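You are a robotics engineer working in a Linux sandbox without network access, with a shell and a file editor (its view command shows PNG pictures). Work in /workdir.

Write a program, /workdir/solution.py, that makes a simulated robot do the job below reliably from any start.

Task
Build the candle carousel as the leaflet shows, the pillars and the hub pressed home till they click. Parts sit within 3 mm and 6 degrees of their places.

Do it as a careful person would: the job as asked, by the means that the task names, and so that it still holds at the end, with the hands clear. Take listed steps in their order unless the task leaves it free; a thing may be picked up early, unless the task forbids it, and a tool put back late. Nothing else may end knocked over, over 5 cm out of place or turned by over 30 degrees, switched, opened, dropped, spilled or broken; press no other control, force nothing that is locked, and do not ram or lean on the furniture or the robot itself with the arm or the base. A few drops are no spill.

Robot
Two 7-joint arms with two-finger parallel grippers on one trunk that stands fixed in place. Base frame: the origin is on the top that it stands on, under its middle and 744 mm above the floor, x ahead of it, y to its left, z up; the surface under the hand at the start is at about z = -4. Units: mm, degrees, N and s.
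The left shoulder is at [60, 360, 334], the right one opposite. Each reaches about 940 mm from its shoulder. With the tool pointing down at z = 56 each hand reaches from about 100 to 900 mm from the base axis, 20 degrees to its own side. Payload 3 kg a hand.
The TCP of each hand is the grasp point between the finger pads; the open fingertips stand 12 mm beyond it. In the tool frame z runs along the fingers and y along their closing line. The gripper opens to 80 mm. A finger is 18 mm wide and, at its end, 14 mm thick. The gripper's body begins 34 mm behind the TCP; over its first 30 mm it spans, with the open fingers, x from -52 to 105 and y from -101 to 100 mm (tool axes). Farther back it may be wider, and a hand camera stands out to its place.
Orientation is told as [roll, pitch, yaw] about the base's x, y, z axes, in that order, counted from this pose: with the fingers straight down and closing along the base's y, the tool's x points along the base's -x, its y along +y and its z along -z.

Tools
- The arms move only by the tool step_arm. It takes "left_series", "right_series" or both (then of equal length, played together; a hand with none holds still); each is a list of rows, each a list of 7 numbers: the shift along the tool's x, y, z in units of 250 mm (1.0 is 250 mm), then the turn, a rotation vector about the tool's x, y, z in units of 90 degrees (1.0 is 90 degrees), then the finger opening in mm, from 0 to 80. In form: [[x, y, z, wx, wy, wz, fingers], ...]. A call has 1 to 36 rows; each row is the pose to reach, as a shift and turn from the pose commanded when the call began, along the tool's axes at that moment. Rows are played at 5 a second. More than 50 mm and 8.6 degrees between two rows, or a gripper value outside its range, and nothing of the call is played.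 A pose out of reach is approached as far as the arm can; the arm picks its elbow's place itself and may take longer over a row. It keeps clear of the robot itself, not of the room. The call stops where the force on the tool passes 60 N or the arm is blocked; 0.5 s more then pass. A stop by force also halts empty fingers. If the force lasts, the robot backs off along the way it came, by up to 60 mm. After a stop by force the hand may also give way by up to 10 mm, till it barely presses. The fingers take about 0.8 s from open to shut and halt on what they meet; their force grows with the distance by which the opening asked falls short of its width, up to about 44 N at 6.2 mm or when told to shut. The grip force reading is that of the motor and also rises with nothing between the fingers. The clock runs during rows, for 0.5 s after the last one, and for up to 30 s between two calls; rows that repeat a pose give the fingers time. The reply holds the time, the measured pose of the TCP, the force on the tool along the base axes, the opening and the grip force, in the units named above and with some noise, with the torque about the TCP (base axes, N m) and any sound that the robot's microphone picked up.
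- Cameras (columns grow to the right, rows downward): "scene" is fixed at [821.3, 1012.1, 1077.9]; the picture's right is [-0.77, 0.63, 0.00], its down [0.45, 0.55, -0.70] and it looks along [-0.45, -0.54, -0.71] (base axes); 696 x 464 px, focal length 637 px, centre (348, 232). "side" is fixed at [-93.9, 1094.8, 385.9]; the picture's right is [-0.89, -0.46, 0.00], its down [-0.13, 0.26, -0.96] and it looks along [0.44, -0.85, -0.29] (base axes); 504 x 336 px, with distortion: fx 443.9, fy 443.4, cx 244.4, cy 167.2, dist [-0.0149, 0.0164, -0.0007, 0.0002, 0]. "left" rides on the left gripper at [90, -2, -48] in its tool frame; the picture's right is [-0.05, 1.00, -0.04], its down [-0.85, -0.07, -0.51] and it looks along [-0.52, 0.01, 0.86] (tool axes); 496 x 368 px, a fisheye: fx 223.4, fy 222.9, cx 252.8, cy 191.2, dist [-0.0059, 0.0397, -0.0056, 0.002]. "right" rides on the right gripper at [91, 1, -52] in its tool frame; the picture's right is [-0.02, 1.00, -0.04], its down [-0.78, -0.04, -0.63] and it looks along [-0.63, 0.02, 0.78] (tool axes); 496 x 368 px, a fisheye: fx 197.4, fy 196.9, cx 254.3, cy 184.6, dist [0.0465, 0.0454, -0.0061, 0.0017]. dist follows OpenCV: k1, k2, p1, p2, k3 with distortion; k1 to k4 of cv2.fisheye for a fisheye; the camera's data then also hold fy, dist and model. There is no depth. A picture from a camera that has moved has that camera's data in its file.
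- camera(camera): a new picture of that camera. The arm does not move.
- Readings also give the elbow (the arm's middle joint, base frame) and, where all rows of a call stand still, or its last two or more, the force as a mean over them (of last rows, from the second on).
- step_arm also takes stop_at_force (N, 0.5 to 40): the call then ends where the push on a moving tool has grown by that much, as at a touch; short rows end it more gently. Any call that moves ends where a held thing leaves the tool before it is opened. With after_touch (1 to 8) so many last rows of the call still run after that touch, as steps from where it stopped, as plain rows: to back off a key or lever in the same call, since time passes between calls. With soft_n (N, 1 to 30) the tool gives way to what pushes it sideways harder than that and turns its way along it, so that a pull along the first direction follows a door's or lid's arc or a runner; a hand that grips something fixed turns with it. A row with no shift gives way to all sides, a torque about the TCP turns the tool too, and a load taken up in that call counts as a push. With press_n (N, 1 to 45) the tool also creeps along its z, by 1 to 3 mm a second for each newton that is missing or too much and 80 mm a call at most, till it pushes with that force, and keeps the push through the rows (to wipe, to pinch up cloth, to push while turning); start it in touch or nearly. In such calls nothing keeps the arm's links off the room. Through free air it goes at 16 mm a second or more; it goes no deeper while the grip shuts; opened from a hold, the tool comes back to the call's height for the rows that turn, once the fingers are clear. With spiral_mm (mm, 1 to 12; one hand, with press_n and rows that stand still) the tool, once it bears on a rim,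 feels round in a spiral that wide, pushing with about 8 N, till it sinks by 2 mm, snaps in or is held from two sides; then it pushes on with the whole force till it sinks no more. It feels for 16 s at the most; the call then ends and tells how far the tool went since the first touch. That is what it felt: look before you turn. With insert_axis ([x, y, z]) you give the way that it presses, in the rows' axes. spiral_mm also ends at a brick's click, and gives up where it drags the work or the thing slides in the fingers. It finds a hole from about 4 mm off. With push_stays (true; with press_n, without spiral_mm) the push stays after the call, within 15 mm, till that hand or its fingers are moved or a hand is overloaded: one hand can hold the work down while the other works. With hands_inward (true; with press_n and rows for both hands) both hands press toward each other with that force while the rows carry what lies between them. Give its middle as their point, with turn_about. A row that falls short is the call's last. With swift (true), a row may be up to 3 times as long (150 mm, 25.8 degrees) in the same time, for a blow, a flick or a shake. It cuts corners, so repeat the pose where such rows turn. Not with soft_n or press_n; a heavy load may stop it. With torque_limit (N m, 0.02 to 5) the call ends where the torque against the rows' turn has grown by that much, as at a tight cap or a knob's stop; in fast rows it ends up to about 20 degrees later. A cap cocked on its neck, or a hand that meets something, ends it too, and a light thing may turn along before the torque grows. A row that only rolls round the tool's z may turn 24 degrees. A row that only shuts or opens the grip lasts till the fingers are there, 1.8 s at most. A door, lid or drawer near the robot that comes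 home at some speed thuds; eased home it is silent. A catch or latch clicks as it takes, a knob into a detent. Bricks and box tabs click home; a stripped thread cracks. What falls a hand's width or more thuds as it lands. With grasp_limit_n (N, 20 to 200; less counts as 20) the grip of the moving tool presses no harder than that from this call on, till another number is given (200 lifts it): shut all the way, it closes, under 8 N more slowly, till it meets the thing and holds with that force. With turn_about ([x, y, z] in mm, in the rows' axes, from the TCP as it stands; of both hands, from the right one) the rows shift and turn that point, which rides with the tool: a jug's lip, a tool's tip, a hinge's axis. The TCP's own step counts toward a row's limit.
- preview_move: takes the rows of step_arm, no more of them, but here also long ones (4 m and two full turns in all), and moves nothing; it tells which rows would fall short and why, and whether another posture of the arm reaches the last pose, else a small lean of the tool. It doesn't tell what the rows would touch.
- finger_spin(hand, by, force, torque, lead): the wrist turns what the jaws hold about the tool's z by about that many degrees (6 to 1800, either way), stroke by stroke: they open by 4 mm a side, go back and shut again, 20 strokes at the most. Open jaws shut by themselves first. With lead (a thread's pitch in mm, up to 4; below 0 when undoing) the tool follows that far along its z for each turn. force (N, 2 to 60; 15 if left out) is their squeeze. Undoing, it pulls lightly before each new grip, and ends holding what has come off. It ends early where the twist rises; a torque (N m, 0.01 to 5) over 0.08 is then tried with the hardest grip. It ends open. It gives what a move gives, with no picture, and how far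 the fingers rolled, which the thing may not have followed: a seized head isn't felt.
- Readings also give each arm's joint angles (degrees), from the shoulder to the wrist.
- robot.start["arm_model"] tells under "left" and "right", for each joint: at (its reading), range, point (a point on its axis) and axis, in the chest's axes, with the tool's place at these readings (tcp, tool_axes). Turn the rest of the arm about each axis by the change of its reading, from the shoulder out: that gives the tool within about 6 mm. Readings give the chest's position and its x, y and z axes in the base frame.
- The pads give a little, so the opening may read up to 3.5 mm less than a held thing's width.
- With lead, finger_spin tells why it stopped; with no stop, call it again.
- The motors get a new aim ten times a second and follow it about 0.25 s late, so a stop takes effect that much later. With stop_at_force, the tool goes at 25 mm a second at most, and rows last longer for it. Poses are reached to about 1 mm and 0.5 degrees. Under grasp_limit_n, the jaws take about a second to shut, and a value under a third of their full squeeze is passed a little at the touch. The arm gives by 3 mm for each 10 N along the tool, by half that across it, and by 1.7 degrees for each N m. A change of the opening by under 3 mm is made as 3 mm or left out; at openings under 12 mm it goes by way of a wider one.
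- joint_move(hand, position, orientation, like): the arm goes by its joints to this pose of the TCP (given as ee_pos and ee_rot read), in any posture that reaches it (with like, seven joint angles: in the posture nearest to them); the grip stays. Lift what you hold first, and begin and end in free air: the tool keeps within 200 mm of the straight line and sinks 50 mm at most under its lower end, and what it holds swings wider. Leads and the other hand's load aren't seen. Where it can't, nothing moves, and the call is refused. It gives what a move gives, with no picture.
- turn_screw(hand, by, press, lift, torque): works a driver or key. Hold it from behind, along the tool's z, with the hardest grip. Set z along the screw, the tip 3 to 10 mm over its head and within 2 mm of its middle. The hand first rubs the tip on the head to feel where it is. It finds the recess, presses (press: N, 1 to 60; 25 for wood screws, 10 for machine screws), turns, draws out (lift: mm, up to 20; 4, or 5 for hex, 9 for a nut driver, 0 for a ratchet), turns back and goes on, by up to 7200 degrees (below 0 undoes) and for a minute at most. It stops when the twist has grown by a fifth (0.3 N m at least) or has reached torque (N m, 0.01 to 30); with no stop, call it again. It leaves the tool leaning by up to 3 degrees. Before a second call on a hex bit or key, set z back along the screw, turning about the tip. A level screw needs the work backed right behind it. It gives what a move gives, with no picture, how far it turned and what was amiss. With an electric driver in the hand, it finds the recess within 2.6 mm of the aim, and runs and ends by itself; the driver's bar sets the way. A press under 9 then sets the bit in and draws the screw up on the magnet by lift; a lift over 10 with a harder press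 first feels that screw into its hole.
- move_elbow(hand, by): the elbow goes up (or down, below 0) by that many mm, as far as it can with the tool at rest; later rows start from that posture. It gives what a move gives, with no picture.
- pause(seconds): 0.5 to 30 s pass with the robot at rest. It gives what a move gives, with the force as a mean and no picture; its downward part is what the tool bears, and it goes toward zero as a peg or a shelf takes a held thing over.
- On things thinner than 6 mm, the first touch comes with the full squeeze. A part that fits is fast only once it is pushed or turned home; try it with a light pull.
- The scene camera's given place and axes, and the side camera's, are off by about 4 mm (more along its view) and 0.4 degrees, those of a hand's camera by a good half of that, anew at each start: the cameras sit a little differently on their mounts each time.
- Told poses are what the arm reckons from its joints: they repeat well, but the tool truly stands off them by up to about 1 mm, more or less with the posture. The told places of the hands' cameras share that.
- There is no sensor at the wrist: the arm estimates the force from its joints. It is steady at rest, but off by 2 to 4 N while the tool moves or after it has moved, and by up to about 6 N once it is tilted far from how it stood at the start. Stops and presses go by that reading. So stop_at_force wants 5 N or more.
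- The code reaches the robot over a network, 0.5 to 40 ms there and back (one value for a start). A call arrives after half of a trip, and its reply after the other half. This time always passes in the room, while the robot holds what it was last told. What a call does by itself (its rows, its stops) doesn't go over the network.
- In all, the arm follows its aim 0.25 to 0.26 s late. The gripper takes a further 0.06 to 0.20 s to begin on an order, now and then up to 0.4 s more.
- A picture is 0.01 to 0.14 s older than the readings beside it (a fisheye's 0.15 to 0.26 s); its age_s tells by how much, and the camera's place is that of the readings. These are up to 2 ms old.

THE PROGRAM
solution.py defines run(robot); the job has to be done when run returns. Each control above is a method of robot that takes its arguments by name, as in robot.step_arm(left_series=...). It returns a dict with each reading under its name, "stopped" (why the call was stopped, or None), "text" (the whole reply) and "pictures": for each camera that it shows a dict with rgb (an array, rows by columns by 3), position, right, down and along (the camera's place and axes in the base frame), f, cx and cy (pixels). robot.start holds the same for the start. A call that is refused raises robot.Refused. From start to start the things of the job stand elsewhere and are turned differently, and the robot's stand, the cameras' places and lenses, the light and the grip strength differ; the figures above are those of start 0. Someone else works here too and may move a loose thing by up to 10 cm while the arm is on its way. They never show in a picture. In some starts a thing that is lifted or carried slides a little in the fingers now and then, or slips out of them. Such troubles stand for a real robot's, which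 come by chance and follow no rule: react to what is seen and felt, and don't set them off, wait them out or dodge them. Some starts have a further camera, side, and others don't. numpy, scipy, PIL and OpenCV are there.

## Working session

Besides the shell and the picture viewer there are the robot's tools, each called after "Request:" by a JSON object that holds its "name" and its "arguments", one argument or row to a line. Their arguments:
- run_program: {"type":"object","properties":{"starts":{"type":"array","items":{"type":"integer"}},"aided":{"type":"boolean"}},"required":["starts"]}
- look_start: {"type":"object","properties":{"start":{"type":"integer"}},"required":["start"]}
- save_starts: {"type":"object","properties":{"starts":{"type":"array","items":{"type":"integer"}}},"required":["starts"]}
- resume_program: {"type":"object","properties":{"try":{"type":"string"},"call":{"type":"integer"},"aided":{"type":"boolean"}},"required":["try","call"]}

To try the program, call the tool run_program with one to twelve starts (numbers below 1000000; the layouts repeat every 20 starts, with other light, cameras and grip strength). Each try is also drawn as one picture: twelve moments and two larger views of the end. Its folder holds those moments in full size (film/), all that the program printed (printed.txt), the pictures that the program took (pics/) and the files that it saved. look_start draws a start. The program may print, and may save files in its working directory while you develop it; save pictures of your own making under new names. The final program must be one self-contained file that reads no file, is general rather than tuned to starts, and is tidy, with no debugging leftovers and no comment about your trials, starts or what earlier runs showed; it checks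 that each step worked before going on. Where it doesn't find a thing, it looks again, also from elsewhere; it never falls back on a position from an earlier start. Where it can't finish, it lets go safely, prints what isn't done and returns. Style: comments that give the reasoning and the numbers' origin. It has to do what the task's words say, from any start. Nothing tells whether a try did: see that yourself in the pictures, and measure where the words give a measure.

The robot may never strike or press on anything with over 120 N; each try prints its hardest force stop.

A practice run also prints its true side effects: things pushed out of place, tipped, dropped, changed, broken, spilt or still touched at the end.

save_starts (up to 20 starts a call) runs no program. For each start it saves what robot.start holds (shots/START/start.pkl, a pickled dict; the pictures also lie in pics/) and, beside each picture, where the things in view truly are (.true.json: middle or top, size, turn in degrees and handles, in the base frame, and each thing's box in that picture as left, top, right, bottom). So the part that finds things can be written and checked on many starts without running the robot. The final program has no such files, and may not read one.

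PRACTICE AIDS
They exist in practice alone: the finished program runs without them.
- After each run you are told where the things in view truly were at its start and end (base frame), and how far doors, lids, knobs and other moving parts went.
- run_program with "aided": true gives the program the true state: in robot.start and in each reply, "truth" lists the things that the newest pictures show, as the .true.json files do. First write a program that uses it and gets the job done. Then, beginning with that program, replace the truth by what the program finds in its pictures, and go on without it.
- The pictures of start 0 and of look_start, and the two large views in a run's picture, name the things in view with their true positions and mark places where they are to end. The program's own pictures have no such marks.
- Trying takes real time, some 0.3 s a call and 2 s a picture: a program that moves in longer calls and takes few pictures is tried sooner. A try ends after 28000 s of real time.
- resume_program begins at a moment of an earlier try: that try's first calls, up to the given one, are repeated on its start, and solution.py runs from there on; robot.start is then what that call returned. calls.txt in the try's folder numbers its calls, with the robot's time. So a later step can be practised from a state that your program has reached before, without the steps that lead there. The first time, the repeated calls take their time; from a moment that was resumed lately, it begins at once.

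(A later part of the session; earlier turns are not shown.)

View /workdir/runs/068_start608402/film.png

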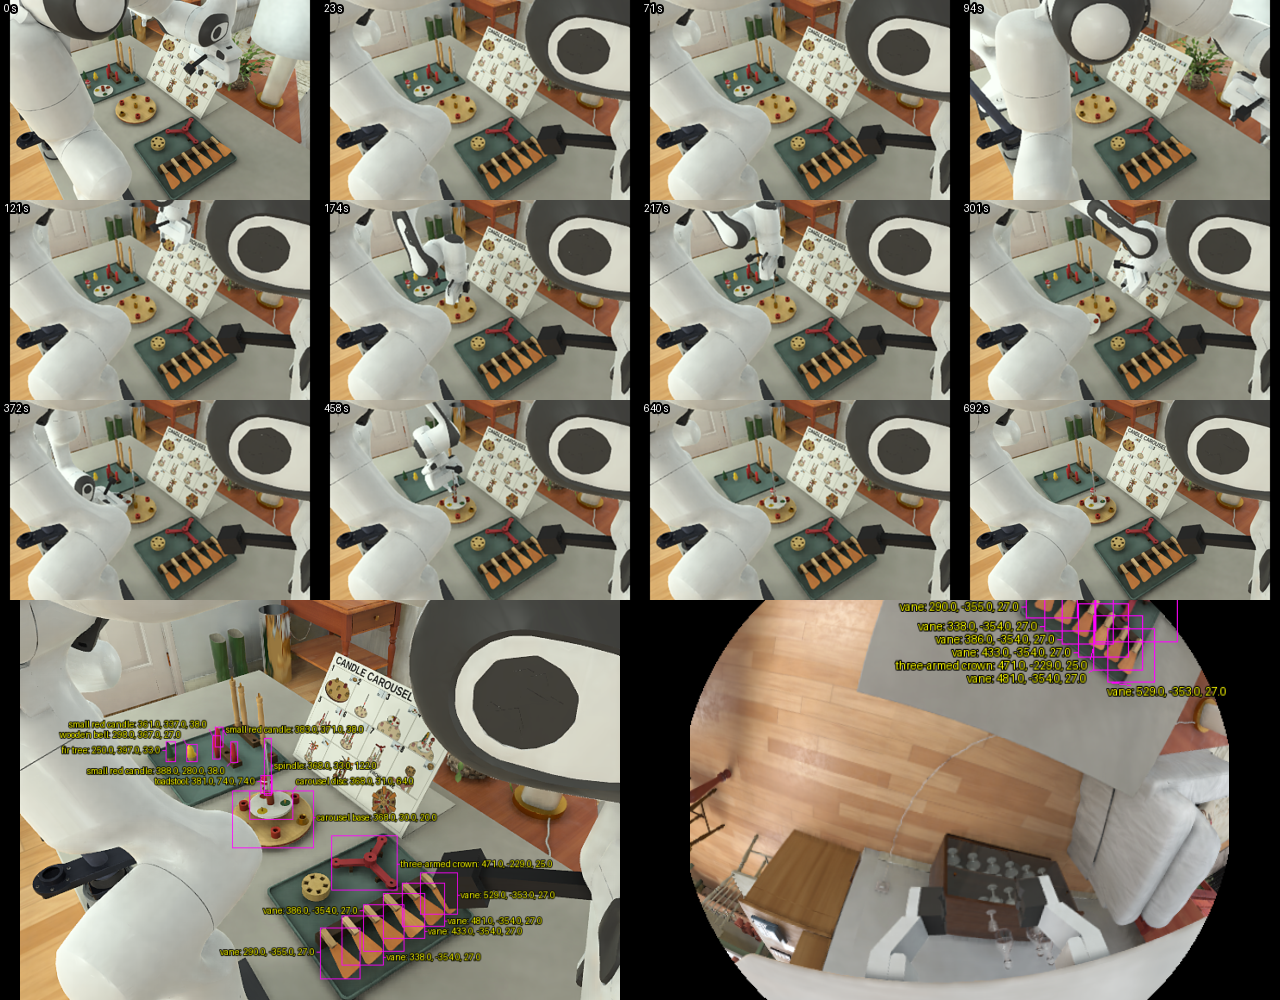

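```bash
cd /workdir; sed -n 98,162p runs/068_start608402/printed.txt | sed 's/  */ /g' | cut -c1-190; python3 dev/calls.py 068_start608402 left 335 384 | cut -c1-170
```

```text
[286 374s] PLACE disc left [366. 31. 74.] yaw -50 tilt 71 cost 11.2 q [ 48. 33. -0. 87. -3. 130. -2.] cpu 51
[290 381s] held disc agr 0.94 n 339 tcp [ 0. -0.1 0.1] rot [ 0.1 0.1 -0. ] foot [ 0.1 -0.1 0.2] w 16.2 
[298 388s] sight base agr 0.94 n 135 d [ 1.3 -0.7 -0. ] rot [ 0. 0. -0.] 
[298 388s] sight base agr 0.95 n 135 d [ 0. -0. -0.] rot [ 0. 0. -0.] 
[298 388s] sight spindle agr 0.93 n 53 d [ 0.2 0.5 -0.2] rot [ 1.2 2. 66. ] in seat [ 0.2 0. -0.2] lean 1.9 yaw -0.0 
[304 393s] held disc agr 0.95 n 339 tcp [ 0. -0. -0.] rot [-0. -0. 0.] foot [ 0. -0. -0.] w 16.2 
[309 398s] feel miss [ 0.1 -0.1 -0.6] dF [-0.3 -1.3 -0.6]
[310 400s] feel miss [-0.4 -0.1 0.7] dF [ 0.1 0.2 -0.8]
[311 406s] feel miss [ 0. -0.3 -0.3] dF [-0.5 0.3 0.8]
[313 408s] feel miss [ 0.2 -0.6 0.4] dF [-1.4 -0.6 4.5]
[318 412s] sight base agr 0.92 n 204 d [ 0.3 -0.4 -0. ] rot [0. 0. 0.] 
[318 412s] check disc agr 0.97 n 317 in seat [-0.1 0.1 -0.5] lean 0.3 yaw -0.4 
[318 412s] sight base agr 0.91 n 206 d [-0. 0. -0.] rot [ 0. 0. -0.] 
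[318 412s] sight spindle agr 0.83 n 69 d [-0.3 -0.1 -0.2] rot [ 1.6 -0.9 -39.2] in seat [-0.1 0.2 -0.4] lean 0.6 yaw -39.2 
[318 412s] PICK toadstool left [240. 318. 44.] yaw -48 tilt 36 cost 1.0 q [ 23. -4. 4. 166. -15. 52. -8.] cpu 68
[325 438s] sight toadstool agr 0.86 n 19 d [ 0.8 -0.1 -0.4] rot [ 0. 0. -0.] 
[327 441s] feel miss [-0.9 0.3 0.1] dF [-1.5 -1. 1.3]
[329 442s] sight toadstool agr 0.97 n 129 d [ 0.4 -0.2 -0.6] rot [-0.1 -0.1 0. ] 
[335 448s] width 25.2 exp 26.8
[335 448s] PLACE toadstool left [379. 61. 93.] yaw 111 tilt 36 cost 6.4 q [ 43. 5. 4. 149. 121. 14. 40.] cpu 69
[340 456s] held toadstool agr 0.72 n 96 tcp [0.2 0.7 0.4] rot [0.2 0.9 0.1] foot [0.7 0.5 0.8] w 24.8 
[340 456s] sight base agr 0.96 n 311 d [-1. 1.4 -0. ] rot [0. 0. 0.2] 
[340 456s] sight disc agr 0.94 n 286 d [-1.1 1.6 -0.3] rot [-0.2 -0.1 -0.4] in seat [-0. 0.2 -0.3] lean 0.2 yaw -0.5 
[346 461s] held toadstool agr 0.72 n 98 tcp [-0. 0. -0.] rot [0. 0.1 0. ] foot [ 0. 0. -0.] w 24.8 
[346 461s] sight base agr 0.96 n 676 d [0. 0.1 0. ] rot [0. 0. 0.] 
[346 461s] sight disc agr 0.96 n 601 d [ 0. 0.1 -0. ] rot [ 0.1 0. -0. ] in seat [-0.1 0.2 -0.3] lean 0.1 yaw -0.5 
[348 464s] >> step_arm stopped in row 4 (left hand): the force on the tool changed by as much as was asked; the commanded pose now lies on the row's line, as far along as the tool got []
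[349 466s] >> step_arm stopped in row 3 (left hand): the force on the tool changed by as much as was asked; the commanded pose now lies on the row's line, as far along as the tool got []
[349 466s] feel miss [ 0.2 -0.2 11.3] dF [-0.9 -0.9 3.9]
[351 468s] >> step_arm stopped in row 4 (left hand): the force on the tool changed by as much as was asked; the commanded pose now lies on the row's line, as far along as the tool got []
[352 469s] >> step_arm stopped in row 3 (left hand): the force on the tool changed by as much as was asked; the commanded pose now lies on the row's line, as far along as the tool got []
[352 469s] feel miss [ 0.7 0.8 11.7] dF [ 0.8 -0.4 3.2]
[357 473s] >> step_arm stopped in row 4 (left hand): the force on the tool changed by as much as was asked; the commanded pose now lies on the row's line, as far along as the tool got []
[358 474s] >> step_arm stopped in row 3 (left hand): the force on the tool changed by as much as was asked; the commanded pose now lies on the row's line, as far along as the tool got []
[358 474s] feel miss [ 0.5 -0. 11.3] dF [-0.3 -1.4 3.5]
[363 478s] >> step_arm stopped in row 3 (left hand): the force on the tool changed by as much as was asked; the commanded pose now lies on the row's line, as far along as the tool got []
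[364 479s] >> step_arm stopped in row 3 (left hand): the force on the tool changed by as much as was asked; the commanded pose now lies on the row's line, as far along as the tool got []
[364 479s] feel miss [ 0.3 0.4 11.4] dF [-0.3 -0.5 4.1]
[367 482s] >> step_arm stopped in row 4 (left hand): the force on the tool changed by as much as was asked; the commanded pose now lies on the row's line, as far along as the tool got []
[368 483s] >> step_arm stopped in row 3 (left hand): the force on the tool changed by as much as was asked; the commanded pose now lies on the row's line, as far along as the tool got []
[368 483s] feel miss [ 0.4 -0.5 11.9] dF [-0.2 -1.4 4.1]
[371 486s] >> step_arm stopped in row 4 (left hand): the force on the tool changed by as much as was asked; the commanded pose now lies on the row's line, as far along as the tool got []
[372 487s] >> step_arm stopped in row 3 (left hand): the force on the tool changed by as much as was asked; the commanded pose now lies on the row's line, as far along as the tool got []
[372 487s] feel miss [ 0.3 0.4 11.8] dF [-0.4 0. 3.3]
[377 492s] >> step_arm stopped in row 5 (left hand): the force on the tool changed by as much as was asked; the commanded pose now lies on the row's line, as far along as the tool got []
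[378 493s] feel miss [-0. 0.9 1.6] dF [0. 0.9 4.4]
[382 496s] sight base agr 0.90 n 335 d [ 0.2 -0.1 0. ] rot [ 0. 0. -0.1] 
[382 496s] sight disc agr 0.77 n 442 d [ 0.5 -0.1 0.3] rot [-3.3 1.9 18.7] in seat [ 0.2 0.1 -0. ] lean 3.8 yaw 18.2 
[382 496s] !! check toadstool agr 0.30 n 65 in seat [-0. -1.1 -0. ] lean 0.5 yaw 90.0 
[392 510s] sight base agr 0.94 n 1044 d [ 0.1 -0.4 -0. ] rot [-0. 0. -0.] 
[392 510s] sight disc agr 0.77 n 1181 d [ 0.1 -0.3 0. ] rot [ 0. 0.1 -0.1] in seat [0.3 0.2 0. ] lean 3.8 yaw 18.2 
[392 510s] !! check toadstool agr 0.22 n 166 in seat [0. 0.2 0.2] lean 0.3 yaw 90.0 
[392 510s] !! Setback with the bell or toadstool or tree: it has not stayed in its place
[400 518s] search toadstool {} [] 2.5s
[400 518s] search toadstool {'fallen': True} [] 4.1s
[406 532s] search toadstool {} [] 4.5s
[406 532s] search toadstool {'fallen': True} [] 5.1s
[434 573s] search toadstool {} [] 4.8s
[434 573s] search toadstool {'fallen': True} [] 8.1s
[462 619s] search toadstool {} [] 5.3s
[462 619s] search toadstool {'fallen': True} [] 9.8s
[490 669s] search toadstool {} [] 5.6s
[490 669s] search toadstool {'fallen': True} [] 12.1s
[490 669s] !! Setback with the bell or toadstool or tree: the toadstool was not found
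[492 692s] !! Not done: the toadstool was not found; not mounted: toadstool, bell, tree, candle, candle, candle, pillar, pillar, pillar, crown, hub, vane, vane, vane, vane, vane, vane
335 step_ 240.7 317.4 51.3 F -3.9 0.9 -1.5 w 25.2 q 19 4 3 170 -23 41 -4 [4.7, -0.0, -6.5]
336 step_ 254.9 313.5 91.4 F -2.6 1.7 -1.3 w 25.2 q 20 -5 4 169 -18 51 -9 [13.1, 7.9, -39.8]
337 joint 379.4 61.3 327.9 F 0.7 0.2 -0.3 w 24.8 q 32 -30 11 158 50 26 114 
338 step_ 379.0 61.0 127.3 F -1.0 -0.5 -0.1 w 24.8 q 43 5 4 149 121 14 39 [-117.8, 1.2, 161.9]
339 pause 378.9 61.1 127.6 F -0.8 -0.5 -0.2 w 24.8 q 43 5 4 149 121 14 39 
341 step_ 378.7 64.3 110.9 F -0.8 0.7 0.6 w 24.8 q 43 8 3 148 123 15 36 [-12.0, -0.7, 12.4]
342 step_ 378.4 64.1 111.0 F -0.7 0.3 0.7 w 24.8 q 43 8 3 148 123 15 37 [0.3, 0.0, 0.6]
343 step_ 379.5 63.8 110.0 F -0.8 0.8 0.6 w 24.8 q 43 8 3 148 123 15 36 [0.2, -0.3, 0.7]
344 step_ 378.9 62.9 109.9 F -0.5 0.9 0.6 w 24.8 q 43 8 3 148 124 15 36 [0.2, 0.6, -0.5]
345 pause 378.9 63.0 109.9 F -0.6 1.1 0.8 w 24.8 q 43 8 3 148 124 15 36 
347 step_ 378.9 63.9 105.4 F -0.2 -0.3 0.0 w 24.8 q 43 9 3 148 124 16 35 [-3.3, -0.2, 3.6]
348 step_ 379.3 64.3 102.8 F -0.3 -0.8 3.1 w 24.8 q 43 9 3 148 124 16 34 [-8.0, 0.1, 11.6] stopped in row 4 (left hand): the force on the tool changed by as much as was a
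349 step_ 379.1 63.5 102.6 F -1.1 -1.2 3.9 w 24.8 q 43 9 3 147 125 16 34 [-6.3, 0.6, 9.7] stopped in row 3 (left hand): the force on the tool changed by as much as was as
350 step_ 378.1 65.0 105.0 F -0.7 -0.7 1.0 w 24.8 q 43 9 3 148 125 15 34 [0.1, 0.1, -2.9]
351 step_ 379.1 65.8 103.2 F -0.1 -0.6 2.8 w 24.8 q 43 9 3 148 124 16 36 [-7.7, -0.2, 11.4] stopped in row 4 (left hand): the force on the tool changed by as much as was 
352 step_ 379.1 65.7 103.0 F 0.1 -1.1 4.2 w 24.8 q 43 9 3 148 124 16 35 [-6.3, 0.9, 10.1] stopped in row 3 (left hand): the force on the tool changed by as much as was as
353 step_ 378.4 62.2 104.3 F 0.2 -1.2 -0.1 w 24.8 q 43 9 3 147 125 16 34 [3.7, 1.0, 0.1]
354 step_ 379.3 61.5 105.5 F -0.6 -0.6 0.0 w 24.8 q 43 9 3 147 125 16 34 [0.4, -0.9, -0.6]
355 step_ 379.0 63.2 104.7 F -0.6 -0.8 -0.1 w 24.8 q 43 9 3 147 125 16 34 [-1.1, -0.3, -0.3]
356 step_ 379.1 63.2 105.0 F -0.5 -0.6 0.2 w 24.8 q 43 9 3 147 125 16 34 [0.8, -0.0, 0.1]
357 step_ 380.3 62.6 102.8 F -0.3 -1.3 2.9 w 24.8 q 43 9 3 147 125 16 34 [-7.3, 0.1, 11.6] stopped in row 4 (left hand): the force on the tool changed by as much as was a
358 step_ 379.8 62.4 102.6 F -0.8 -2.0 3.7 w 25.0 q 43 9 3 147 125 16 34 [-6.8, 1.0, 9.3] stopped in row 3 (left hand): the force on the tool changed by as much as was as
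359 step_ 377.1 63.1 104.3 F -0.7 -1.0 0.4 w 25.0 q 43 9 3 148 125 15 34 [0.2, 1.7, -2.9]
360 step_ 378.0 62.9 105.2 F -0.9 -1.5 0.0 w 25.0 q 43 9 3 147 125 15 34 [0.5, -0.5, -0.6]
361 step_ 376.9 63.3 105.2 F -0.7 -1.4 0.2 w 25.0 q 43 9 3 148 125 15 34 [-0.5, 0.3, -0.2]
362 step_ 378.0 63.5 105.0 F -0.6 -0.8 0.3 w 25.0 q 43 9 3 148 125 15 34 [0.2, -0.6, 0.3]
363 step_ 378.1 63.9 103.0 F -0.7 -1.2 3.3 w 25.0 q 43 9 3 147 125 16 34 [-7.7, 0.4, 11.3] stopped in row 3 (left hand): the force on the tool changed by as much as was a
364 step_ 378.0 63.6 102.7 F -0.9 -1.3 4.4 w 25.0 q 43 9 3 147 125 16 34 [-6.3, 0.7, 9.9] stopped in row 3 (left hand): the force on the tool changed by as much as was as
365 step_ 380.0 64.0 104.1 F -0.7 -1.5 -0.2 w 25.0 q 42 9 3 147 124 15 35 [1.5, -2.1, -1.8]
366 step_ 380.1 64.0 105.3 F -0.9 -0.8 -0.3 w 25.0 q 42 9 3 147 124 15 35 [0.5, -0.1, -0.8]
367 step_ 380.3 64.5 103.3 F -0.9 -1.8 2.9 w 25.0 q 42 9 3 147 124 16 34 [-8.1, -0.0, 11.4] stopped in row 4 (left hand): the force on the tool changed by as much as was 
368 step_ 380.5 63.6 103.2 F -1.1 -2.2 3.8 w 25.0 q 42 9 3 147 125 16 34 [-6.7, 0.3, 10.0] stopped in row 3 (left hand): the force on the tool changed by as much as was a
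369 step_ 377.3 66.7 104.5 F -1.1 -1.4 0.2 w 25.0 q 42 8 3 148 125 16 34 [-1.6, 1.5, -3.4]
370 step_ 378.0 66.0 105.2 F -1.2 -1.6 0.2 w 25.0 q 42 8 4 148 124 15 35 [1.0, -0.3, 0.0]
371 step_ 378.6 67.0 103.5 F -1.0 -1.0 3.0 w 25.0 q 42 9 3 148 124 16 35 [-8.0, 0.0, 11.3] stopped in row 4 (left hand): the force on the tool changed by as much as was a
372 step_ 378.2 66.5 103.1 F -1.6 -1.6 3.5 w 25.0 q 42 9 4 148 124 16 35 [-6.5, 0.9, 10.3] stopped in row 3 (left hand): the force on the tool changed by as much as was a
373 step_ 379.3 60.9 104.7 F -0.8 -1.1 -1.2 w 25.0 q 42 9 4 147 125 15 35 [5.6, 0.4, 1.5]
374 step_ 379.4 61.0 104.9 F -0.6 -1.2 -1.0 w 25.0 q 42 9 4 147 125 15 35 [0.2, -0.5, -0.3]
375 step_ 380.4 61.2 104.9 F -1.3 -1.2 -1.3 w 25.0 q 42 9 4 147 124 15 35 [0.1, -0.4, -0.1]
376 step_ 380.3 61.1 105.0 F -0.9 -1.1 -1.1 w 25.0 q 42 9 4 147 124 15 35 [-0.0, 0.6, -0.2]
377 step_ 380.0 60.4 101.3 F -1.3 -0.6 -0.7 w 25.0 q 42 10 4 147 125 15 34 [-8.1, 0.4, 11.1] stopped in row 5 (left hand): the force on the tool changed by as much as was
378 step_ 379.8 62.1 92.9 F -0.9 -0.2 3.3 w 25.0 q 42 11 3 146 127 16 31 [-6.4, -0.1, 7.7]
379 step_ 379.8 62.0 91.8 F -0.9 -1.1 0.6 w 34.0 q 42 11 3 146 127 17 32 [0.0, 0.0, 0.0]
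380 step_ 379.0 61.8 137.0 F -0.1 -1.1 -0.2 w 34.0 q 42 3 6 150 116 13 46 [25.9, 0.2, -36.8]
381 pause 379.1 61.8 136.6 F 0.1 -1.1 -0.1 w 34.0 q 42 3 6 150 116 13 46 
383 step_ 378.9 62.4 256.5 F 0.2 -0.6 1.0 w 34.0 q 38 -20 9 159 66 17 98 [68.8, 0.1, -98.0]
384 joint 377.6 65.8 281.1 F -2.1 -0.3 -0.6 w 34.0 q 45 -16 -2 144 -1 52 -50 
```

```bash
cd /workdir && cat dev/pics.py; ls runs/068_start608402 ; rm -f v/a.png; python3 dev/pics.py 068_start608402:329,340,346,382,387,392
```

```text
"pics.py run:n,n,.. ... -> v/a.png (rotated by 180)"
import sys,pickle,cv2,numpy as np
ims=[]
for a in sys.argv[1:]:
    r,ns=a.split(':'); log=pickle.load(open(f'/workdir/runs/{r}/log.pkl','rb'))
    P={p['n']:p for n,k,o in log if n=='camera' for p in o['pictures'].values()}
    for n in ns.split(','):
        im=P[int(n)]['rgb'][::-1,::-1,::-1].copy(); cv2.putText(im,f'{r} {n}',(3,14),0,.5,(0,255,255)); ims.append(im)
c=min(3,len(ims)); ims+=[0*ims[0]]*(-len(ims)%c)
cv2.imwrite('/workdir/v/a.png',np.vstack([np.hstack(ims[i:i+c]) for i in range(0,len(ims),c)]))
calls.txt
film
film.png
log.pkl
pics
printed.txt
snaps.pkl
solution.py
```

```bash
cd /workdir && sed -n 17,330p src/g_world.py
```

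```text
# After this turn about its axis a thing looks the same. The others are round.
PERIODS = {"base": 120, "crown": 120, "hub": 60, "disc": 360, "vane": 360, "leaflet": 360, "tray": 360, "block": 90}
TABLE = vec(360, 0, 0), (280, 780)  # middle and half sides of what the arms can reach
SEEN = 0.55  # things that are there agree with their outline by 0.7 or more, look-alikes by under 0.5


class Thing:
    """It lies loose (no parent), is held (an arm) or is mounted on another thing."""

    def __init__(self, kind, shape, T, lost=False):
        self.kind, self.shape = kind, shape
        self.parent, self.local, self.seat = None, T, None
        self.lost = lost  # it has left the pose that is kept here
        self.stages = []  # the sockets on which it has been put down to be gripped anew
        self.doubts = 0  # how often it was taken for gone and found in its place
        self.clutter = np.zeros((0, 3))  # points on the low things around it, once it has left its own place

    @property
    def pose(self):
        return self.local if self.parent is None else self.parent.pose @ self.local

    @pose.setter
    def pose(self, T):
        self.local = T if self.parent is None else inverse(self.parent.pose) @ T

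    @property
    def middle(self):
        return apply(self.pose, self.shape.middle)

    def attach(self, parent, seat=None):
        T = self.pose
        self.parent, self.seat = parent, seat
        self.pose = T

    @property
    def is_lost(self):
        return self.lost or (isinstance(self.parent, Thing) and self.parent.is_lost)

    @property
    def skin(self):
        return apply(self.pose, self.shape.skin)


def nearest(views, point, count=3):
    shown = [view for view in views if view.shows(view.pixels(point))]
    return sorted(shown, key=lambda view: norm(view.eye - point))[:count]


def likeliest(sightings):
    return max(sightings, key=lambda seen: seen.agreement)


def shows_spindle(views, T):
    """Any straight edge fits the spindle's outline, so its colours must show too: a brass collar on a grey rod."""
    def shows(view):
        brass = likeness(View.sample(view.tint, view.pixels(collar)), PAINT["brass"]).max() > 0.5
        return brass and np.median(norm(View.sample(view.tint, view.pixels(shaft))[:, :2])) < 0.1

    collar = apply(T, grid(range(-4, 5, 2), range(-4, 5, 2), range(24, 31)))
    shaft = apply(T, grid([0], [0], range(40, 170)))
    return np.mean([shows(view) for view in views]) > 0.6


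class World:
    def __init__(self):
        self.things = []
        self.table = -4.0  # as the task says; the base then tells it better
        self.surveyed = False
        self.right_edge = 0.0  # the table reaches at least to this y
        self.failures = []  # tool poses at which something went wrong
        self.shapes = {}
        self.resize(0.96)

    @property
    def floor(self):
        """Up to this height there may be things that aren't known."""
        tops = [thing.skin[:, 2].max() if thing.parent else self.table + TRAY_FLOOR + thing.shape.skin[:, 2].max()
                for thing in self.things if thing.is_lost]
        return max([self.table + (TRAY_FLOOR if self.surveyed else TALLEST), *tops])

    def resize(self, scale):
        self.scale = scale
        self.shapes.update({kind: Shape(solids, scale) for kind, solids in SOLIDS.items() if kind != "leaflet"})
        for thing in self.things:
            thing.shape = self.shapes[thing.kind]

    def all(self, kind):
        return [thing for thing in self.things if thing.kind == kind]

    def the(self, kind):
        if not self.all(kind):
            raise Failed(f"the {kind} was not found")
        return self.all(kind)[0]

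    def resting(self, without=()):
        """The things whose places are known and that no hand holds."""
        return [thing for thing in self.things if thing not in without and not thing.is_lost
                and (thing.parent is None or isinstance(thing.parent, Thing))]

    def on_tray(self):
        """The loose parts that lie on the right tray."""
        tray = self.the("tray")
        return [thing for thing in self.resting() if thing.parent is None and thing.kind not in FLAT
                and tray.shape.distance(apply(inverse(tray.pose), [thing.middle]) * (1, 1, 0) + UP)[0] < 0]

    def solids(self, without=()):
        return [(thing.shape, thing.pose) for thing in self.resting(without)]

    def obstacles(self, without=()):
        """Balls (x, y, z, radius) that cover the things."""
        balls = [np.zeros((0, 4))]
        steadied = any(crown.seat for crown in self.all("crown"))
        for thing in self.resting(without):
            points, radius = thing.shape.skin, 0
            if thing.kind == "leaflet":
                sheet = apply(SHEET, grid([0], range(-207, 208, 18), range(0, 300, 17)))
                points, radius = np.vstack([sheet, grid(range(0, 200, 18), (-207, 207), [0])]) * thing.shape.scale, 8
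            elif thing.kind == "spindle" and thing.seat and not steadied:
                radius = 0.015 * points[:, 2]  # it wobbles in its bearing
            balls.append(np.c_[apply(thing.pose, points), np.zeros(len(points)) + radius])
        return np.vstack(balls)

    def stances(self, kind):
        """The poses, over the origin, in which this kind of thing is laid out."""
        foot = 0 if kind in FLAT else {"crown": 11, "vane": 13.2}.get(kind, TRAY_FLOOR)  # on rests, in a rack
        lean = {"spindle": 2.5, "vane": 2}.get(kind, 0)  # the play in their holes
        if kind in ("leaflet", "tray"):
            yaws = range(-40, 41, 4)
        elif kind in PERIODS:
            yaws = range(0, PERIODS[kind], 10 if kind in ("disc", "hub") else 6)
        else:
            yaws = range(0, 360, 30) if lean else [0]
        return [pose(UP * (self.table + foot), turn(UP * yaw) @ turn((0, lean, 0))) for yaw in yaws]

    def tumbles(self, kind):
        """The poses, over the origin, in which it may lie after a fall: on the table, on a thing or over an edge."""
        shape, poses = self.shapes[kind], []
        rests = shape.rests
        if kind not in ("vane", "crown"):  # the others look the same however far they have rolled
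            rests = {round(3 * down[2]): down for down in rests}.values()
        beds = [(0, ground) for ground in (3, 14, 26, 38)] + [(slope, 3) for slope in (-3.5, -2, -1, 1, 2, 3.5)]
        for down, (slope, ground) in product(rests, beds):
            axes = turn_onto(down + 1e-6, -UP)
            length = axes[:, 0 if kind == "vane" else 2]
            axes = turn(unit(np.cross(length + 1e-3, UP)) * slope * min(550 / shape.radius, 15)) @ axes
            T = pose((*-(axes @ shape.middle)[:2], self.table + ground - (shape.skin @ axes[2]).min()), axes)
            poses += [upright((0, 0, 0), yaw) @ T for yaw in range(0, 360, 6)]
        return poses

    def is_fallen(self, kind, T):
        return kind not in FLAT and (lean_of(T) > 7 or abs(T[2, 3] - self.stances(kind)[0][2, 3]) > 7)

    def sight_loose(self, kind, views, guess, without=(), reach=5.0):
        shape = self.shapes[kind]
        middle = apply(guess, shape.middle)
        views = nearest(views, middle, 6 if kind == "leaflet" else 3) or views[-2:]
        lean, guesses = 3 if kind in ("spindle", "vane") else 0.5, [guess]
        doubt, others = (6, 6, 2, lean, lean, 10 * (kind in PERIODS)), self.solids(without)
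        if kind == "crown" or self.is_fallen(kind, guess):  # the crown often lies askew on its rests
            doubt, reach = (6, 6, 6, 9, 9, doubt[5]), 1.6 * reach
            if kind in ("pillar", "candle") and lean_of(guess) > 45 and middle[2] < self.table + 80:
                guesses.append(guess @ pose(2 * shape.middle, turn((180, 0, 0))))  # it looks much alike end for end
        elif kind in RACKED:
            others.append((RACK, pose((*guess[:2, 3], self.table))))
            if kind == "spindle":
                guesses.append(best_lean(shape, views, apply(guess, RACK_TOP * UP), RACK_TOP, others))
        elif kind in ("leaflet", "tray"):
            doubt, reach = (15, 15, 0, 0, 0, 6), 3 * reach
        elif kind == "base":
            doubt = (6, 6, 3, 0, 0, 10)
        about = pose(middle, guess[:3, :3])
        return likeliest(Sighting([(shape, np.eye(4))], views, T, doubt, others, about, reach) for T in guesses)

    def is_free(self, shape, T):
        """Whether a shape can be at T without reaching into a known thing; the tray's holes aren't known."""
        for other, place in self.solids(self.all("tray")) if shape is not self.shapes["tray"] else []:
            if norm(apply(place, other.middle) - apply(T, shape.middle)) < other.radius + shape.radius:
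                for a, b, into in ((shape, other, inverse(place) @ T), (other, shape, inverse(T) @ place)):
                    if b.distance(apply(into, [point for point, _ in a.core])).min() < -1:
                        return False
        return True

    def search(self, kind, views, centre, span, count=1, fallen=False):
        """Up to count sightings, near centre, of things of this kind that aren't known yet."""
        shape, found, tried = self.shapes[kind], [], 0
        if kind == "spindle" and not fallen:
            return self.search_spindle(views, centre, span)
        for guess in likely_places(shape, views, self.tumbles(kind) if fallen else self.stances(kind), centre, span):
            if not self.is_free(shape, guess):
                continue
            if fallen or kind in SPOTS:  # their patches of colour place them only to a centimetre
                middle, doubt = apply(guess, shape.middle), (4, 4, 4, 6, 6, 6) if fallen else (6, 6, 0, 0, 0, 0)
                guess = hunt(shape, nearest(views, middle), guess, doubt, pose(middle), self.solids())
            seen = self.sight_loose(kind, views, guess)
            if 0.3 < seen.agreement < 0.8:
                seen = self.sight_loose(kind, views, seen.pose)
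            if kind == "disc" and seen.agreement > 0.3:  # only the colours of its spots tell these turns apart
                seen = likeliest(self.sight_loose(kind, views, seen.pose @ upright((0, 0, 0), yaw))
                                 for yaw in (0, 120, 240))
            if seen.agreement > SEEN and self.is_free(shape, seen.pose):
                if kind != "spindle" or shows_spindle([line.view for line in seen.lines], seen.pose):
                    found.append(seen)
            found.sort(key=lambda seen: -seen.agreement)
            middles = [apply(seen.pose, shape.middle) for seen in found]
            found = [seen for k, seen in enumerate(found)
                     if all(norm(middles[k] - better) > (30 if kind == "vane" else 12) for better in middles[:k])]
            tried += 1
            if tried > (3 if kind in FLAT else 20) + count or sum(seen.agreement > 0.75 for seen in found) >= count:
                break
        return found[:count]

    def add_missing(self, views, kinds=COUNTS, least=SEEN):
        """Seeks all over the table what hasn't been found yet; tells whether all is known then."""
        for kind in kinds:
            missing = COUNTS[kind] - len(self.all(kind))
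            if missing:
                found = self.search_leaflet(views) if kind == "leaflet" else self.search(kind, views, *TABLE, missing)
                self.things += [Thing(kind, self.shapes[kind], seen.pose) for seen in found
                                if seen.agreement > least or kind in ("spindle", *FLAT)]
        return all(len(self.all(kind)) == COUNTS[kind] for kind in kinds)

    def search_spindle(self, views, centre, span):
        """Steel may be as grey as the table, so the spindle is sought where its block seems to be."""
        found = []
        for block in self.search("block", views, centre, span, 3):
            seen = self.sight_loose("spindle", views, block.pose)
            found += [(2 * block.agreement + seen.agreement, seen)] if seen.agreement > 0.35 else []
        return [max(found, key=lambda pair: pair[0])[1]] if found else []

    def search_leaflet(self, views):
        """It stands behind the base, and its size varies apart from that of the parts."""
        found, behind = [], self.the("base").middle + (330, 0, 0)
        for size in (0.97, 1.0, 1.03, 0.94, 1.06, 0.91, 1.09):
            self.shapes["leaflet"] = shape = Shape(SOLIDS["leaflet"], size)
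            found += [(seen, shape) for seen in self.search("leaflet", views, behind, 260)]
            if any(seen.agreement > 0.8 for seen, _ in found):
                break
        if not found:
            return []
        seen, self.shapes["leaflet"] = max(found, key=lambda pair: pair[0].agreement)
        return [seen]

    def clutter(self, views, centre):
        """Points on the racks, rests and rims around centre: where all views show brown, or a tray's green ends."""
        steps, points = np.arange(-CLUTTER_SPAN, CLUTTER_SPAN + 1, 2.5), []
        for height in (RIM_TOP - 2, RACK_TOP - 4):
            cells = (grid(steps, steps, [height]) + (*centre[:2], self.table)).reshape(len(steps), -1, 3)
            counts = np.zeros((3, *cells.shape[:2]))
            for view in nearest(views, centre, 4):
                pixels = view.pixels(cells)
                bare = view.shows(pixels) & view.sees_past(view.load + self.solids(self.all("tray")), cells)
                painted = [likeness(View.sample(view.tint, pixels), PAINT[paint]) > 0.3 for paint in ("brown", "tray")]
                counts += ndimage.binary_erosion(bare) & [bare, *painted]
            seen, brown, green = counts
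            table = ndimage.binary_opening((seen > 0) & (brown + green == 0), iterations=3)
            rim = (green == seen) & ndimage.binary_dilation(table, iterations=3) & (height < RIM_TOP)
            points.append(cells[(seen > 0) & (rim | (brown == seen))])
        return np.vstack(points)

    def may_meet_rack(self, thing, points):
        """Whether the low ones of these points may be near a rack; racks are known only from a thing's clutter."""
        low = points[points[:, 2] < self.table + RACK_TOP + 14, :2]
        if not len(thing.clutter) or (np.abs(low - thing.middle[:2]) > CLUTTER_SPAN).any():
            return True
        return (cdist(low, thing.clutter[thing.clutter[:, 2] > self.table + RIM_TOP, :2]) < 14).any()

    def is_gone(self, thing, view):
        """Whether the view shows plainly that a thing is no longer where it was."""
        if norm(thing.middle - view.eye) > 420 or thing.doubts > 1 or thing.parent or thing.kind == "leaflet":
            return False
        line = Outline(view, thing.shape, thing.pose, self.solids([thing]) + view.load)
        if len(line.points) < max(15, 0.4 * line.whole):
            return False
        scores, count = line.scores(moved_copies(thing.pose, grid(range(-4, 5), range(-4, 5), [0])), count=50)
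        return scores.max() < 0.3 * count

    def rack_has_risen(self, thing, start, before, after):
        """Whether a part that was lifted from start jams in its rack, whose picture then has moved with it."""
        top = grid(range(-40, 41, 2), range(-40, 41, 2), [RACK_TOP]) + (*start[:2, 3], self.table)
        free, looks = True, []
        for view, T, points in ((before, start, top), (after, thing.pose, top),
                                (after, thing.pose, apply(thing.pose @ inverse(start), top))):
            free &= view.sees_past([(thing.shape, T)], points)
            looks.append(View.sample(view.tint, view.pixels(points)))
        stayed, risen = (norm(look - looks[0])[free].sum() for look in looks[1:])
        return risen < 0.55 * stayed  # the tray's floor, which shows around a small rack, brings the two closer

    def sight_mounted(self, thing, views):
        """The base, or a part on it, together with the parts that are fixed to that one."""
        fixed = [other for other in self.things if other.parent is thing
                 and (thing.kind in ("disc", "hub") or other.kind == "pillar")]
        members = [(thing.shape, np.eye(4))] + [(other.shape, other.local) for other in fixed]
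        others = self.solids([thing, *fixed])
        if thing.kind == "base":
            return Sighting(members, views, thing.pose, (6, 6, 0.1, 0, 0, 5), others, reach=5)
        if thing.kind == "spindle":  # it leans in its bearing
            guesses = thing.pose, thing.seat.pose, best_lean(thing.shape, views, thing.seat.pose[:3, 3], 0, others)
            return likeliest(Sighting(members, views, T, (1, 1, 0.5, 2, 2, 0), others, reach=7) for T in guesses)
        # The play in its seat is small, so each fit starts from the seat's middle.
        guess = pose(thing.seat.pose[:3, 3], thing.pose[:3, :3])
        doubt = (1.5, 1.5, 1, 2, 2, 6 * (thing.kind in PERIODS))
        seen = Sighting(members, views, guess, doubt, others, reach=5)
        if thing.kind in ("disc", "hub") and seen.agreement < 0.8:  # they spin freely, so every turn is tried
            def score(yaw):
                T = guess @ upright((0, 0, 0), yaw)
                found = [Outline(view, shape, T, others + view.load, 5, offset).scores(T[None], 4)
                         for shape, offset in members]
                return sum(score[0] for score, _ in found) / (3 + sum(count for _, count in found)) - abs(yaw) / 2000
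            view = max(views, key=lambda view: sum(len(line.points) for line in seen.lines if line.view is view))
            spun = Sighting(members, views, guess @ upright((0, 0, 0), max(range(-180, 180, 6), key=score)),
                            doubt, others, reach=5)
            if spun.agreement > seen.agreement + 0.05:
                return spun
        return seen
```

View /workdir/v/a.png

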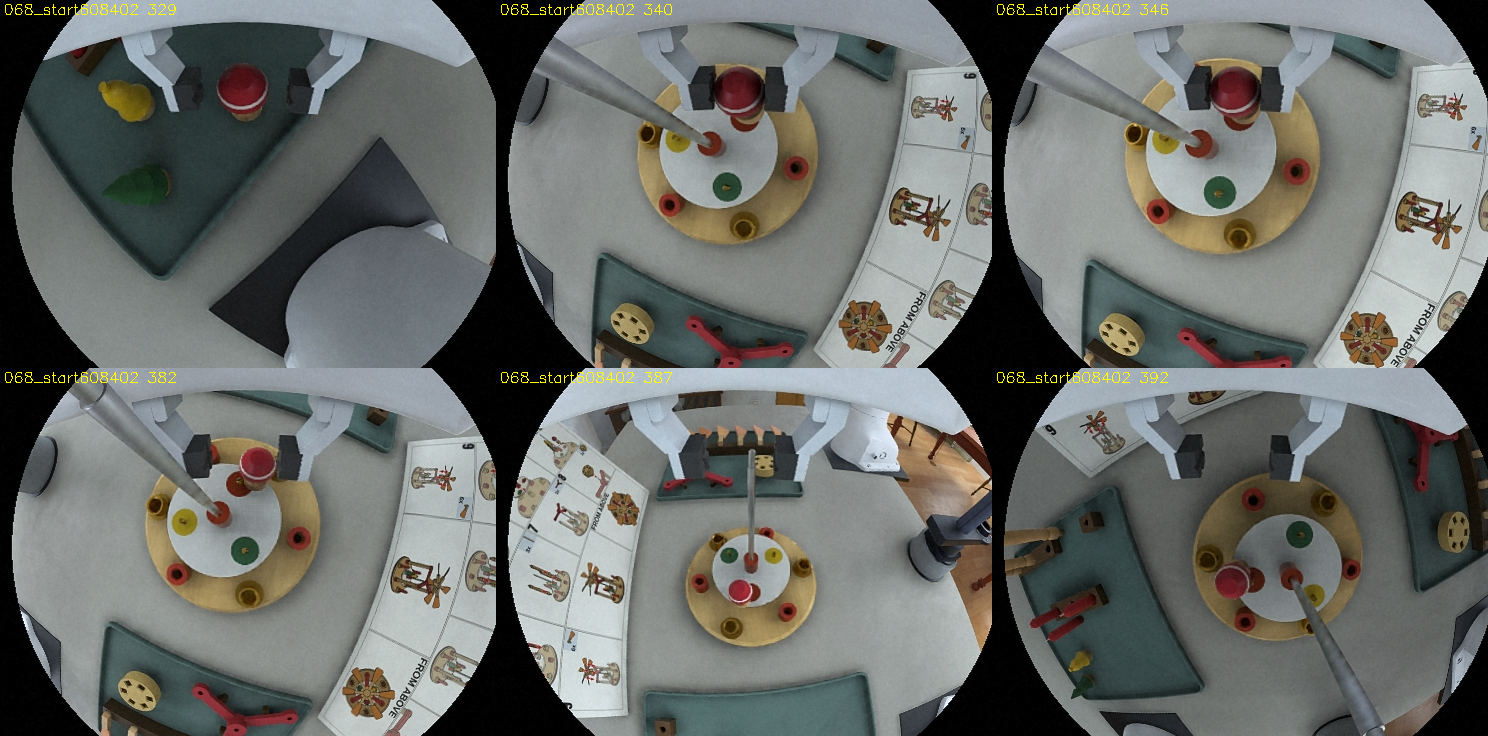

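```bash
cd /workdir && cat src/j_survey.py | sed -n 55,140p; grep -n "has_slid" -B1 -A5 src/h_arm.py | head -60; for k in toadstool bell tree; do echo $k; grep -ah "held $k" runs/06[08]*/printed.txt runs/061*/printed.txt | awk '{printf "%s ", $6}' | tr ' ' '\n' | sort -n | tr '\n' ' '; echo; done
```

```text
            if world.add_missing(views, ["base"]):
                base = world.the("base")
                for arm in self.arms:
                    own = nearest([view for view in views if view.camera is arm.camera], base.middle)
                    self.adopt(*calibrate(arm.camera, own, base.shape, base.pose, 0.03))
                return True
        return False

    def adopt(self, base_pose, size):
        self.world.the("base").pose = base_pose
        self.world.table = base_pose[2, 3]
        self.world.resize(self.world.scale * size)

    def calibrate_camera(self, arm, size_doubt):
        """Close views of the bare base, from both sides and with the fingers at several openings."""
        world, base = self.world, self.world.the("base")
        arm.other.park()
        for _ in range(3):
            heading, views = bearing(base.middle - arm.chain.shoulder), []
            for yaw, tilt, height, opening in ((-90, 0, 104, 80), (0, 40, 134, 50), (0, 0, 84, 20), (90, 0, 104, 80)):
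                arm.grip(opening)
                view = arm.look_from(pose(base.pose[:3, 3] + polar(15, heading + yaw + swing, height + up),
                                          tool_axes(heading + yaw + swing, tilt + more))
                                     for up in (0, 40, 90, 160) for more in (0, 20, -20) for swing in (0, 25, -25))
                if view and self.follow_moves(arm, view):
                    break
                views += [view] if view else []
            else:
                for _ in range(2):
                    self.adopt(*calibrate(arm.camera, views, base.shape, base.pose, size_doubt, world.solids([base])))
                return
        raise Failed("the base does not stay in its place")

    def follow_moves(self, arm, view):
        """Finds again whatever the view shows to have left its place; tells whether the arm went to look."""
        gone = [thing for thing in self.world.things if self.world.is_gone(thing, view)]
        for thing in gone:
            print(f"The {thing.kind} is not where it was.")
            thing.lost = True
        if gone:
            self.find_lost(arm)
        return bool(gone)

    def watch(self, arm):
        """A view in which all things are where they were."""
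        view = arm.look()
        if self.follow_moves(arm, view):
            raise Changed("something was moved")
        return view

    def find_lost(self, arm):
        """Seeks each lost thing under its last place, from more and more sides, and then all over the table."""
        for thing in [thing for thing in self.world.things if thing.lost]:
            views, last = [], vec(*thing.middle[:2], self.world.table + 20)
            arm.other.park()
            for sides, span, least in (((-50, 50), 150, 0.72), ((0, 100), 250, 0.68)):
                views += arm.look_around(last, sides=sides)
                if views and self.locate(thing, views, last, span, least):
                    break
            else:
                for x, least in ((350, 0.65), (230, 0.6), (480, SEEN)):
                    views += self.sweep(arm.other, x) + self.sweep(arm, x)
                    if self.locate(thing, views, *TABLE, least):
                        break
                else:
                    raise Missing(f"the {thing.kind} was not found")

    def locate(self, thing, views, centre, span, least):
        """Tells whether the views show the lost thing, standing or fallen, with at least this agreement."""
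        world = self.world
        guesses = [thing.pose]
        if thing.kind in ("pillar", "candle"):  # their holes let them lean by up to some 12 degrees
            guesses.append(hunt(thing.shape, views[:4], thing.pose, (2, 2, 1, 8, 8, 0), thing.pose @ pose(12 * UP)))
        seen = likeliest([*(world.sight_loose(thing.kind, views, T) for T in guesses),
                          *world.search(thing.kind, views, centre, span)])
        if thing.kind not in FLAT and seen.agreement < 0.8:
            seen = likeliest([seen, *world.search(thing.kind, views, centre, span, fallen=True)])
        if seen.agreement > least:
            T = seen.pose
            if thing.kind == "base":  # of the turns that look alike, the nearest keeps the mounted parts right
                T = T @ upright((0, 0, 0), -120 * round((bearing(T[:3, 0]) - bearing(thing.pose[:3, 0])) / 120))
                T[2, 3] = world.table
            thing.doubts += norm(T[:3, 3] - thing.pose[:3, 3]) < 5
            thing.pose, thing.lost = T, False
            thing.clutter = world.clutter(views, thing.middle)
        return not thing.lost
59-    @property
60:    def has_slid(self):
61-        return self.held and abs(self.width - self.known_width) > 1
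62-
63-    def look(self):
64-        self.call("pause", seconds=0.5)  # a picture is up to 0.26 s older than its readings
65-        view = View(self.camera, self.robot.camera(camera=self.name)["pictures"][self.name], self.width)
--
86-            self.call("pause", seconds=1)  # emptied fingers need this long to show it
87:            if not self.has_slid:
88-                raise Failed(f"the {self.name} arm stopped: {reply['stopped'] or 'out of reach'}")
89:        if self.has_slid:
90-            raise Changed(f"the {self.held.kind} slid in the fingers")
91-
92-    def feel(self, goal, speed=25.0, force=7):
93-        """A slow straight move that ends at a touch; tells by how many mm it fell short.
94-
toadstool
0.72 0.72 0.82 0.84 0.84 0.84 0.85 0.85 0.85 0.86 0.86 0.86 0.86 0.86 0.86 0.86 0.87 0.87 0.87 0.87 0.88 0.88 0.89 0.90 0.90 0.90 0.91 0.91 0.91 0.91 0.91 0.91 0.91 0.91 0.91 0.91 0.91 0.91 0.92 0.92 0.92 0.93 0.93 0.93 0.93 0.93 0.93 0.93 0.94 0.94 0.94 0.94 0.94 0.94 0.94 0.95 0.95 0.95 0.95 0.95 0.95 0.95 0.95 0.95 0.96 0.96 0.96 0.97 0.97 0.97 0.97 0.97 0.97 
bell
0.68 0.70 0.75 0.77 0.79 0.81 0.82 0.83 0.83 0.83 0.83 0.83 0.84 0.86 0.86 0.86 0.86 0.88 0.88 0.88 0.88 0.89 0.89 0.89 0.89 0.89 0.89 0.90 0.90 0.90 0.91 0.91 0.91 0.92 0.92 0.92 0.92 0.92 0.92 0.92 0.93 0.93 0.93 0.93 0.93 0.93 0.94 0.94 0.94 0.94 0.94 0.95 0.95 0.95 0.95 0.95 0.95 0.95 0.96 
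tree
0.61 0.64 0.65 0.68 0.76 0.77 0.77 0.80 0.83 0.85 0.87 0.87 0.89 0.90 0.90 0.90 0.91 0.91 0.91 0.91 0.91 0.91 0.91 0.91 0.91 0.92 0.92 0.92 0.92 0.92 0.92 0.92 0.92 0.92 0.92 0.92 0.92 0.93 0.93 0.93 0.93 0.93 0.94 0.94 0.94 0.94 0.94 0.94 0.94 0.94 0.94 0.94 0.94 0.94 0.94 0.94 0.94 0.95 0.95 0.95 0.95 0.95 0.95 0.95 0.95 0.95 0.95 0.95 0.95 0.95 0.96 0.96 0.96 
```

```bash
cd /workdir && grep -n "def hunt" -A32 src/f_vision.py; grep -n "^class Sighting" -A62 src/f_vision.py; grep -n "def look_across" -A22 src/h_arm.py; grep -ln "sight_held" dev/*.py; python3 -c "
import pickle; print(sorted(pickle.load(open('runs/068_start608402/snaps.pkl','rb'))))"
```

```text
231:def hunt(shape, views, guess, doubt, about, others=()):
232-    """A random search for the pose whose outline lies best on edges; it brings a Sighting within reach."""
233-    draws = np.random.default_rng(0).normal(size=(5, 400, 6)) * doubt
234-    for share, changes in zip((1, 0.8, 0.6, 0.4, 0.2), draws):
235-        poses = np.array([guess, *(nudged(guess, share * change, about) for change in changes)])
236-        score = sum(Outline(view, shape, guess, others).scores(poses, 1 + 2 * share, 60)[0] for view in views)
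237-        guess = poses[np.argmax(score)]
238-    return guess
239-
240-
241-def best_lean(shape, views, pivot, height, others=()):
242-    """The pose, leaning by up to 3 degrees with its axis at this height on pivot, that lies best on edges."""
243-    leans = [lean for lean in grid(range(-9, 10), range(-9, 10), [0]) / 3 if norm(lean) <= 3]
244-    poses = np.array([pose(pivot, turn(lean)) @ pose(-UP * height) for lean in leans])
245-    straight = pose(pivot - UP * height)
246-    score = sum(Outline(view, shape, straight, [*others, *view.load]).scores(poses, 2)[0] for view in views)
247-    return poses[np.argmax(score)]
248-
249-
250-class Sighting:
251-    """A pose fitted to some views. agreement: the share of the visible outline that lies on edges."""
252-
253-    def __init__(self, members, views, guess, doubt, others=(), about=None, reach=4.0):
254-        """members: (shape, offset) pairs that move as one.
255-
256-        doubt: by how many mm and degrees guess may be off, along the axes of the frame about.
257-        reach: how many mm from the first outline its edges are sought.
258-        """
259-        about = pose(guess[:3, 3]) if about is None else about
260-        # The seventh unknown: blur makes all of an outline seem up to a third of a pixel wider or thinner.
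261-        doubt = np.maximum(vec(*doubt, 0.3), 1e-4)
262-        x = np.zeros(7)
263-
250:class Sighting:
251-    """A pose fitted to some views. agreement: the share of the visible outline that lies on edges."""
252-
253-    def __init__(self, members, views, guess, doubt, others=(), about=None, reach=4.0):
254-        """members: (shape, offset) pairs that move as one.
255-
256-        doubt: by how many mm and degrees guess may be off, along the axes of the frame about.
257-        reach: how many mm from the first outline its edges are sought.
258-        """
259-        about = pose(guess[:3, 3]) if about is None else about
260-        # The seventh unknown: blur makes all of an outline seem up to a third of a pixel wider or thinner.
261-        doubt = np.maximum(vec(*doubt, 0.3), 1e-4)
262-        x = np.zeros(7)
263-
264-        def place(x):
265-            return nudged(guess, (x * doubt)[:6], about)
266-
267-        def misses(x):
268-            T = place(x)
269-            return np.concatenate([line.misses(T) for line in lines]) + x[6] * doubt[6]
270-
271-        hiding = {view: [*others, *(pair for pair in view.load if pair[0] is not members[0][0])] for view in views}
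272-        self.pose, self.agreement, self.count, self.lines = guess, 0.0, 0, []
273-        for share in (1, 0.6, 0.3) if reach < 5 else (1, 0.7, 0.4, 0.15):
274-            T = place(x)
275-            lines = [Outline(view, shape, T, hiding[view], offset=offset)
276-                     for view in views for shape, offset in members]
277-            lines = [line for line in lines if len(line.points)]
278-            if not lines:
279-                return
280-            for line in lines:
281-                distance = norm(apply(T, line.points.mean(0)) - line.view.eye)
282-                pixels = np.clip(round(share * reach * line.view.camera.focal[0] / distance), 2, 14)
283-                line.find_edges(T, pixels)
284-            trust = np.concatenate([line.trust for line in lines])
285-            x = least_misses(misses, trust, x, pixels)
286-        self.pose, self.lines, self.count = place(x), lines, len(trust)
287-        self.agreement = (np.minimum(trust / 0.3, 1) * (np.abs(misses(x)) < 1.3)).sum() / (len(trust) + 3)
288-
289-
290-def calibrate(camera, views, shape, guess, size_doubt, others=()):
291-    """Corrects the camera's mount from views of the base, which stands level, and of the fingers.
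292-
293-    The fingers fix the camera's place on the tool, the base its axes; the views' distances
294-    from each other give the base's size. Returns the base's pose and that size factor.
295-    """
296-    # The mount is said to be off by a good 2 mm, more along the view, and by 0.2 degrees.
297-    doubt = vec(3, 3, 5, 0.3, 0.3, 0.3, 20, 20, 20, 10, size_doubt)
298-
299-    def settle(x):
300-        change = x * doubt
301-        camera.mount = camera.told @ pose(change[:3], turn(change[3:6]))
302-        T = pose(guess[:3, 3] + change[6:9], turn(UP * change[9]) @ guess[:3, :3])
303-        return T, 1 + change[10]
304-
305-    def misses(x):
306-        T, size = settle(x)
307-        grown = T @ np.diag([size, size, size, 1])
308-        return np.concatenate([line.misses(grown) for line in lines]
309-                              + [line.misses(line.view.tool) for line in pads])
310-
311-    lead = inverse(camera.told) @ camera.mount
312-    x = np.r_[lead[:3, 3], turn_of(lead[:3, :3]), np.zeros(5)] / doubt
340:    def look_across(self, point):
341-        """A view from the side, under the other hand, after which this arm parks again."""
342-        facing = bearing(self.chain.shoulder - point)  # tilted at this yaw, the fingers point away from the shoulder
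343-        # The other hand's wrist, 50 mm in radius and 100 mm behind its TCP, hides what it holds from some sides.
344-        turns = [turned for turned in product(facing - self.side * vec(40, 70, 10, 100, -30), (80, 95, 60))
345-                 if angle_between(tool_axes(*turned) @ GAZE, self.other.pose[:3, 2]) > 28]
346-        views = self.look_at(point, (230, 290, 360), turns)
347-        self.park()
348-        return views
dev/hooks.py
dev/kinsim.py
dev/t51.py
[120, 137, 156, 175, 196, 215, 224, 240, 252, 272, 286, 318, 335]
```

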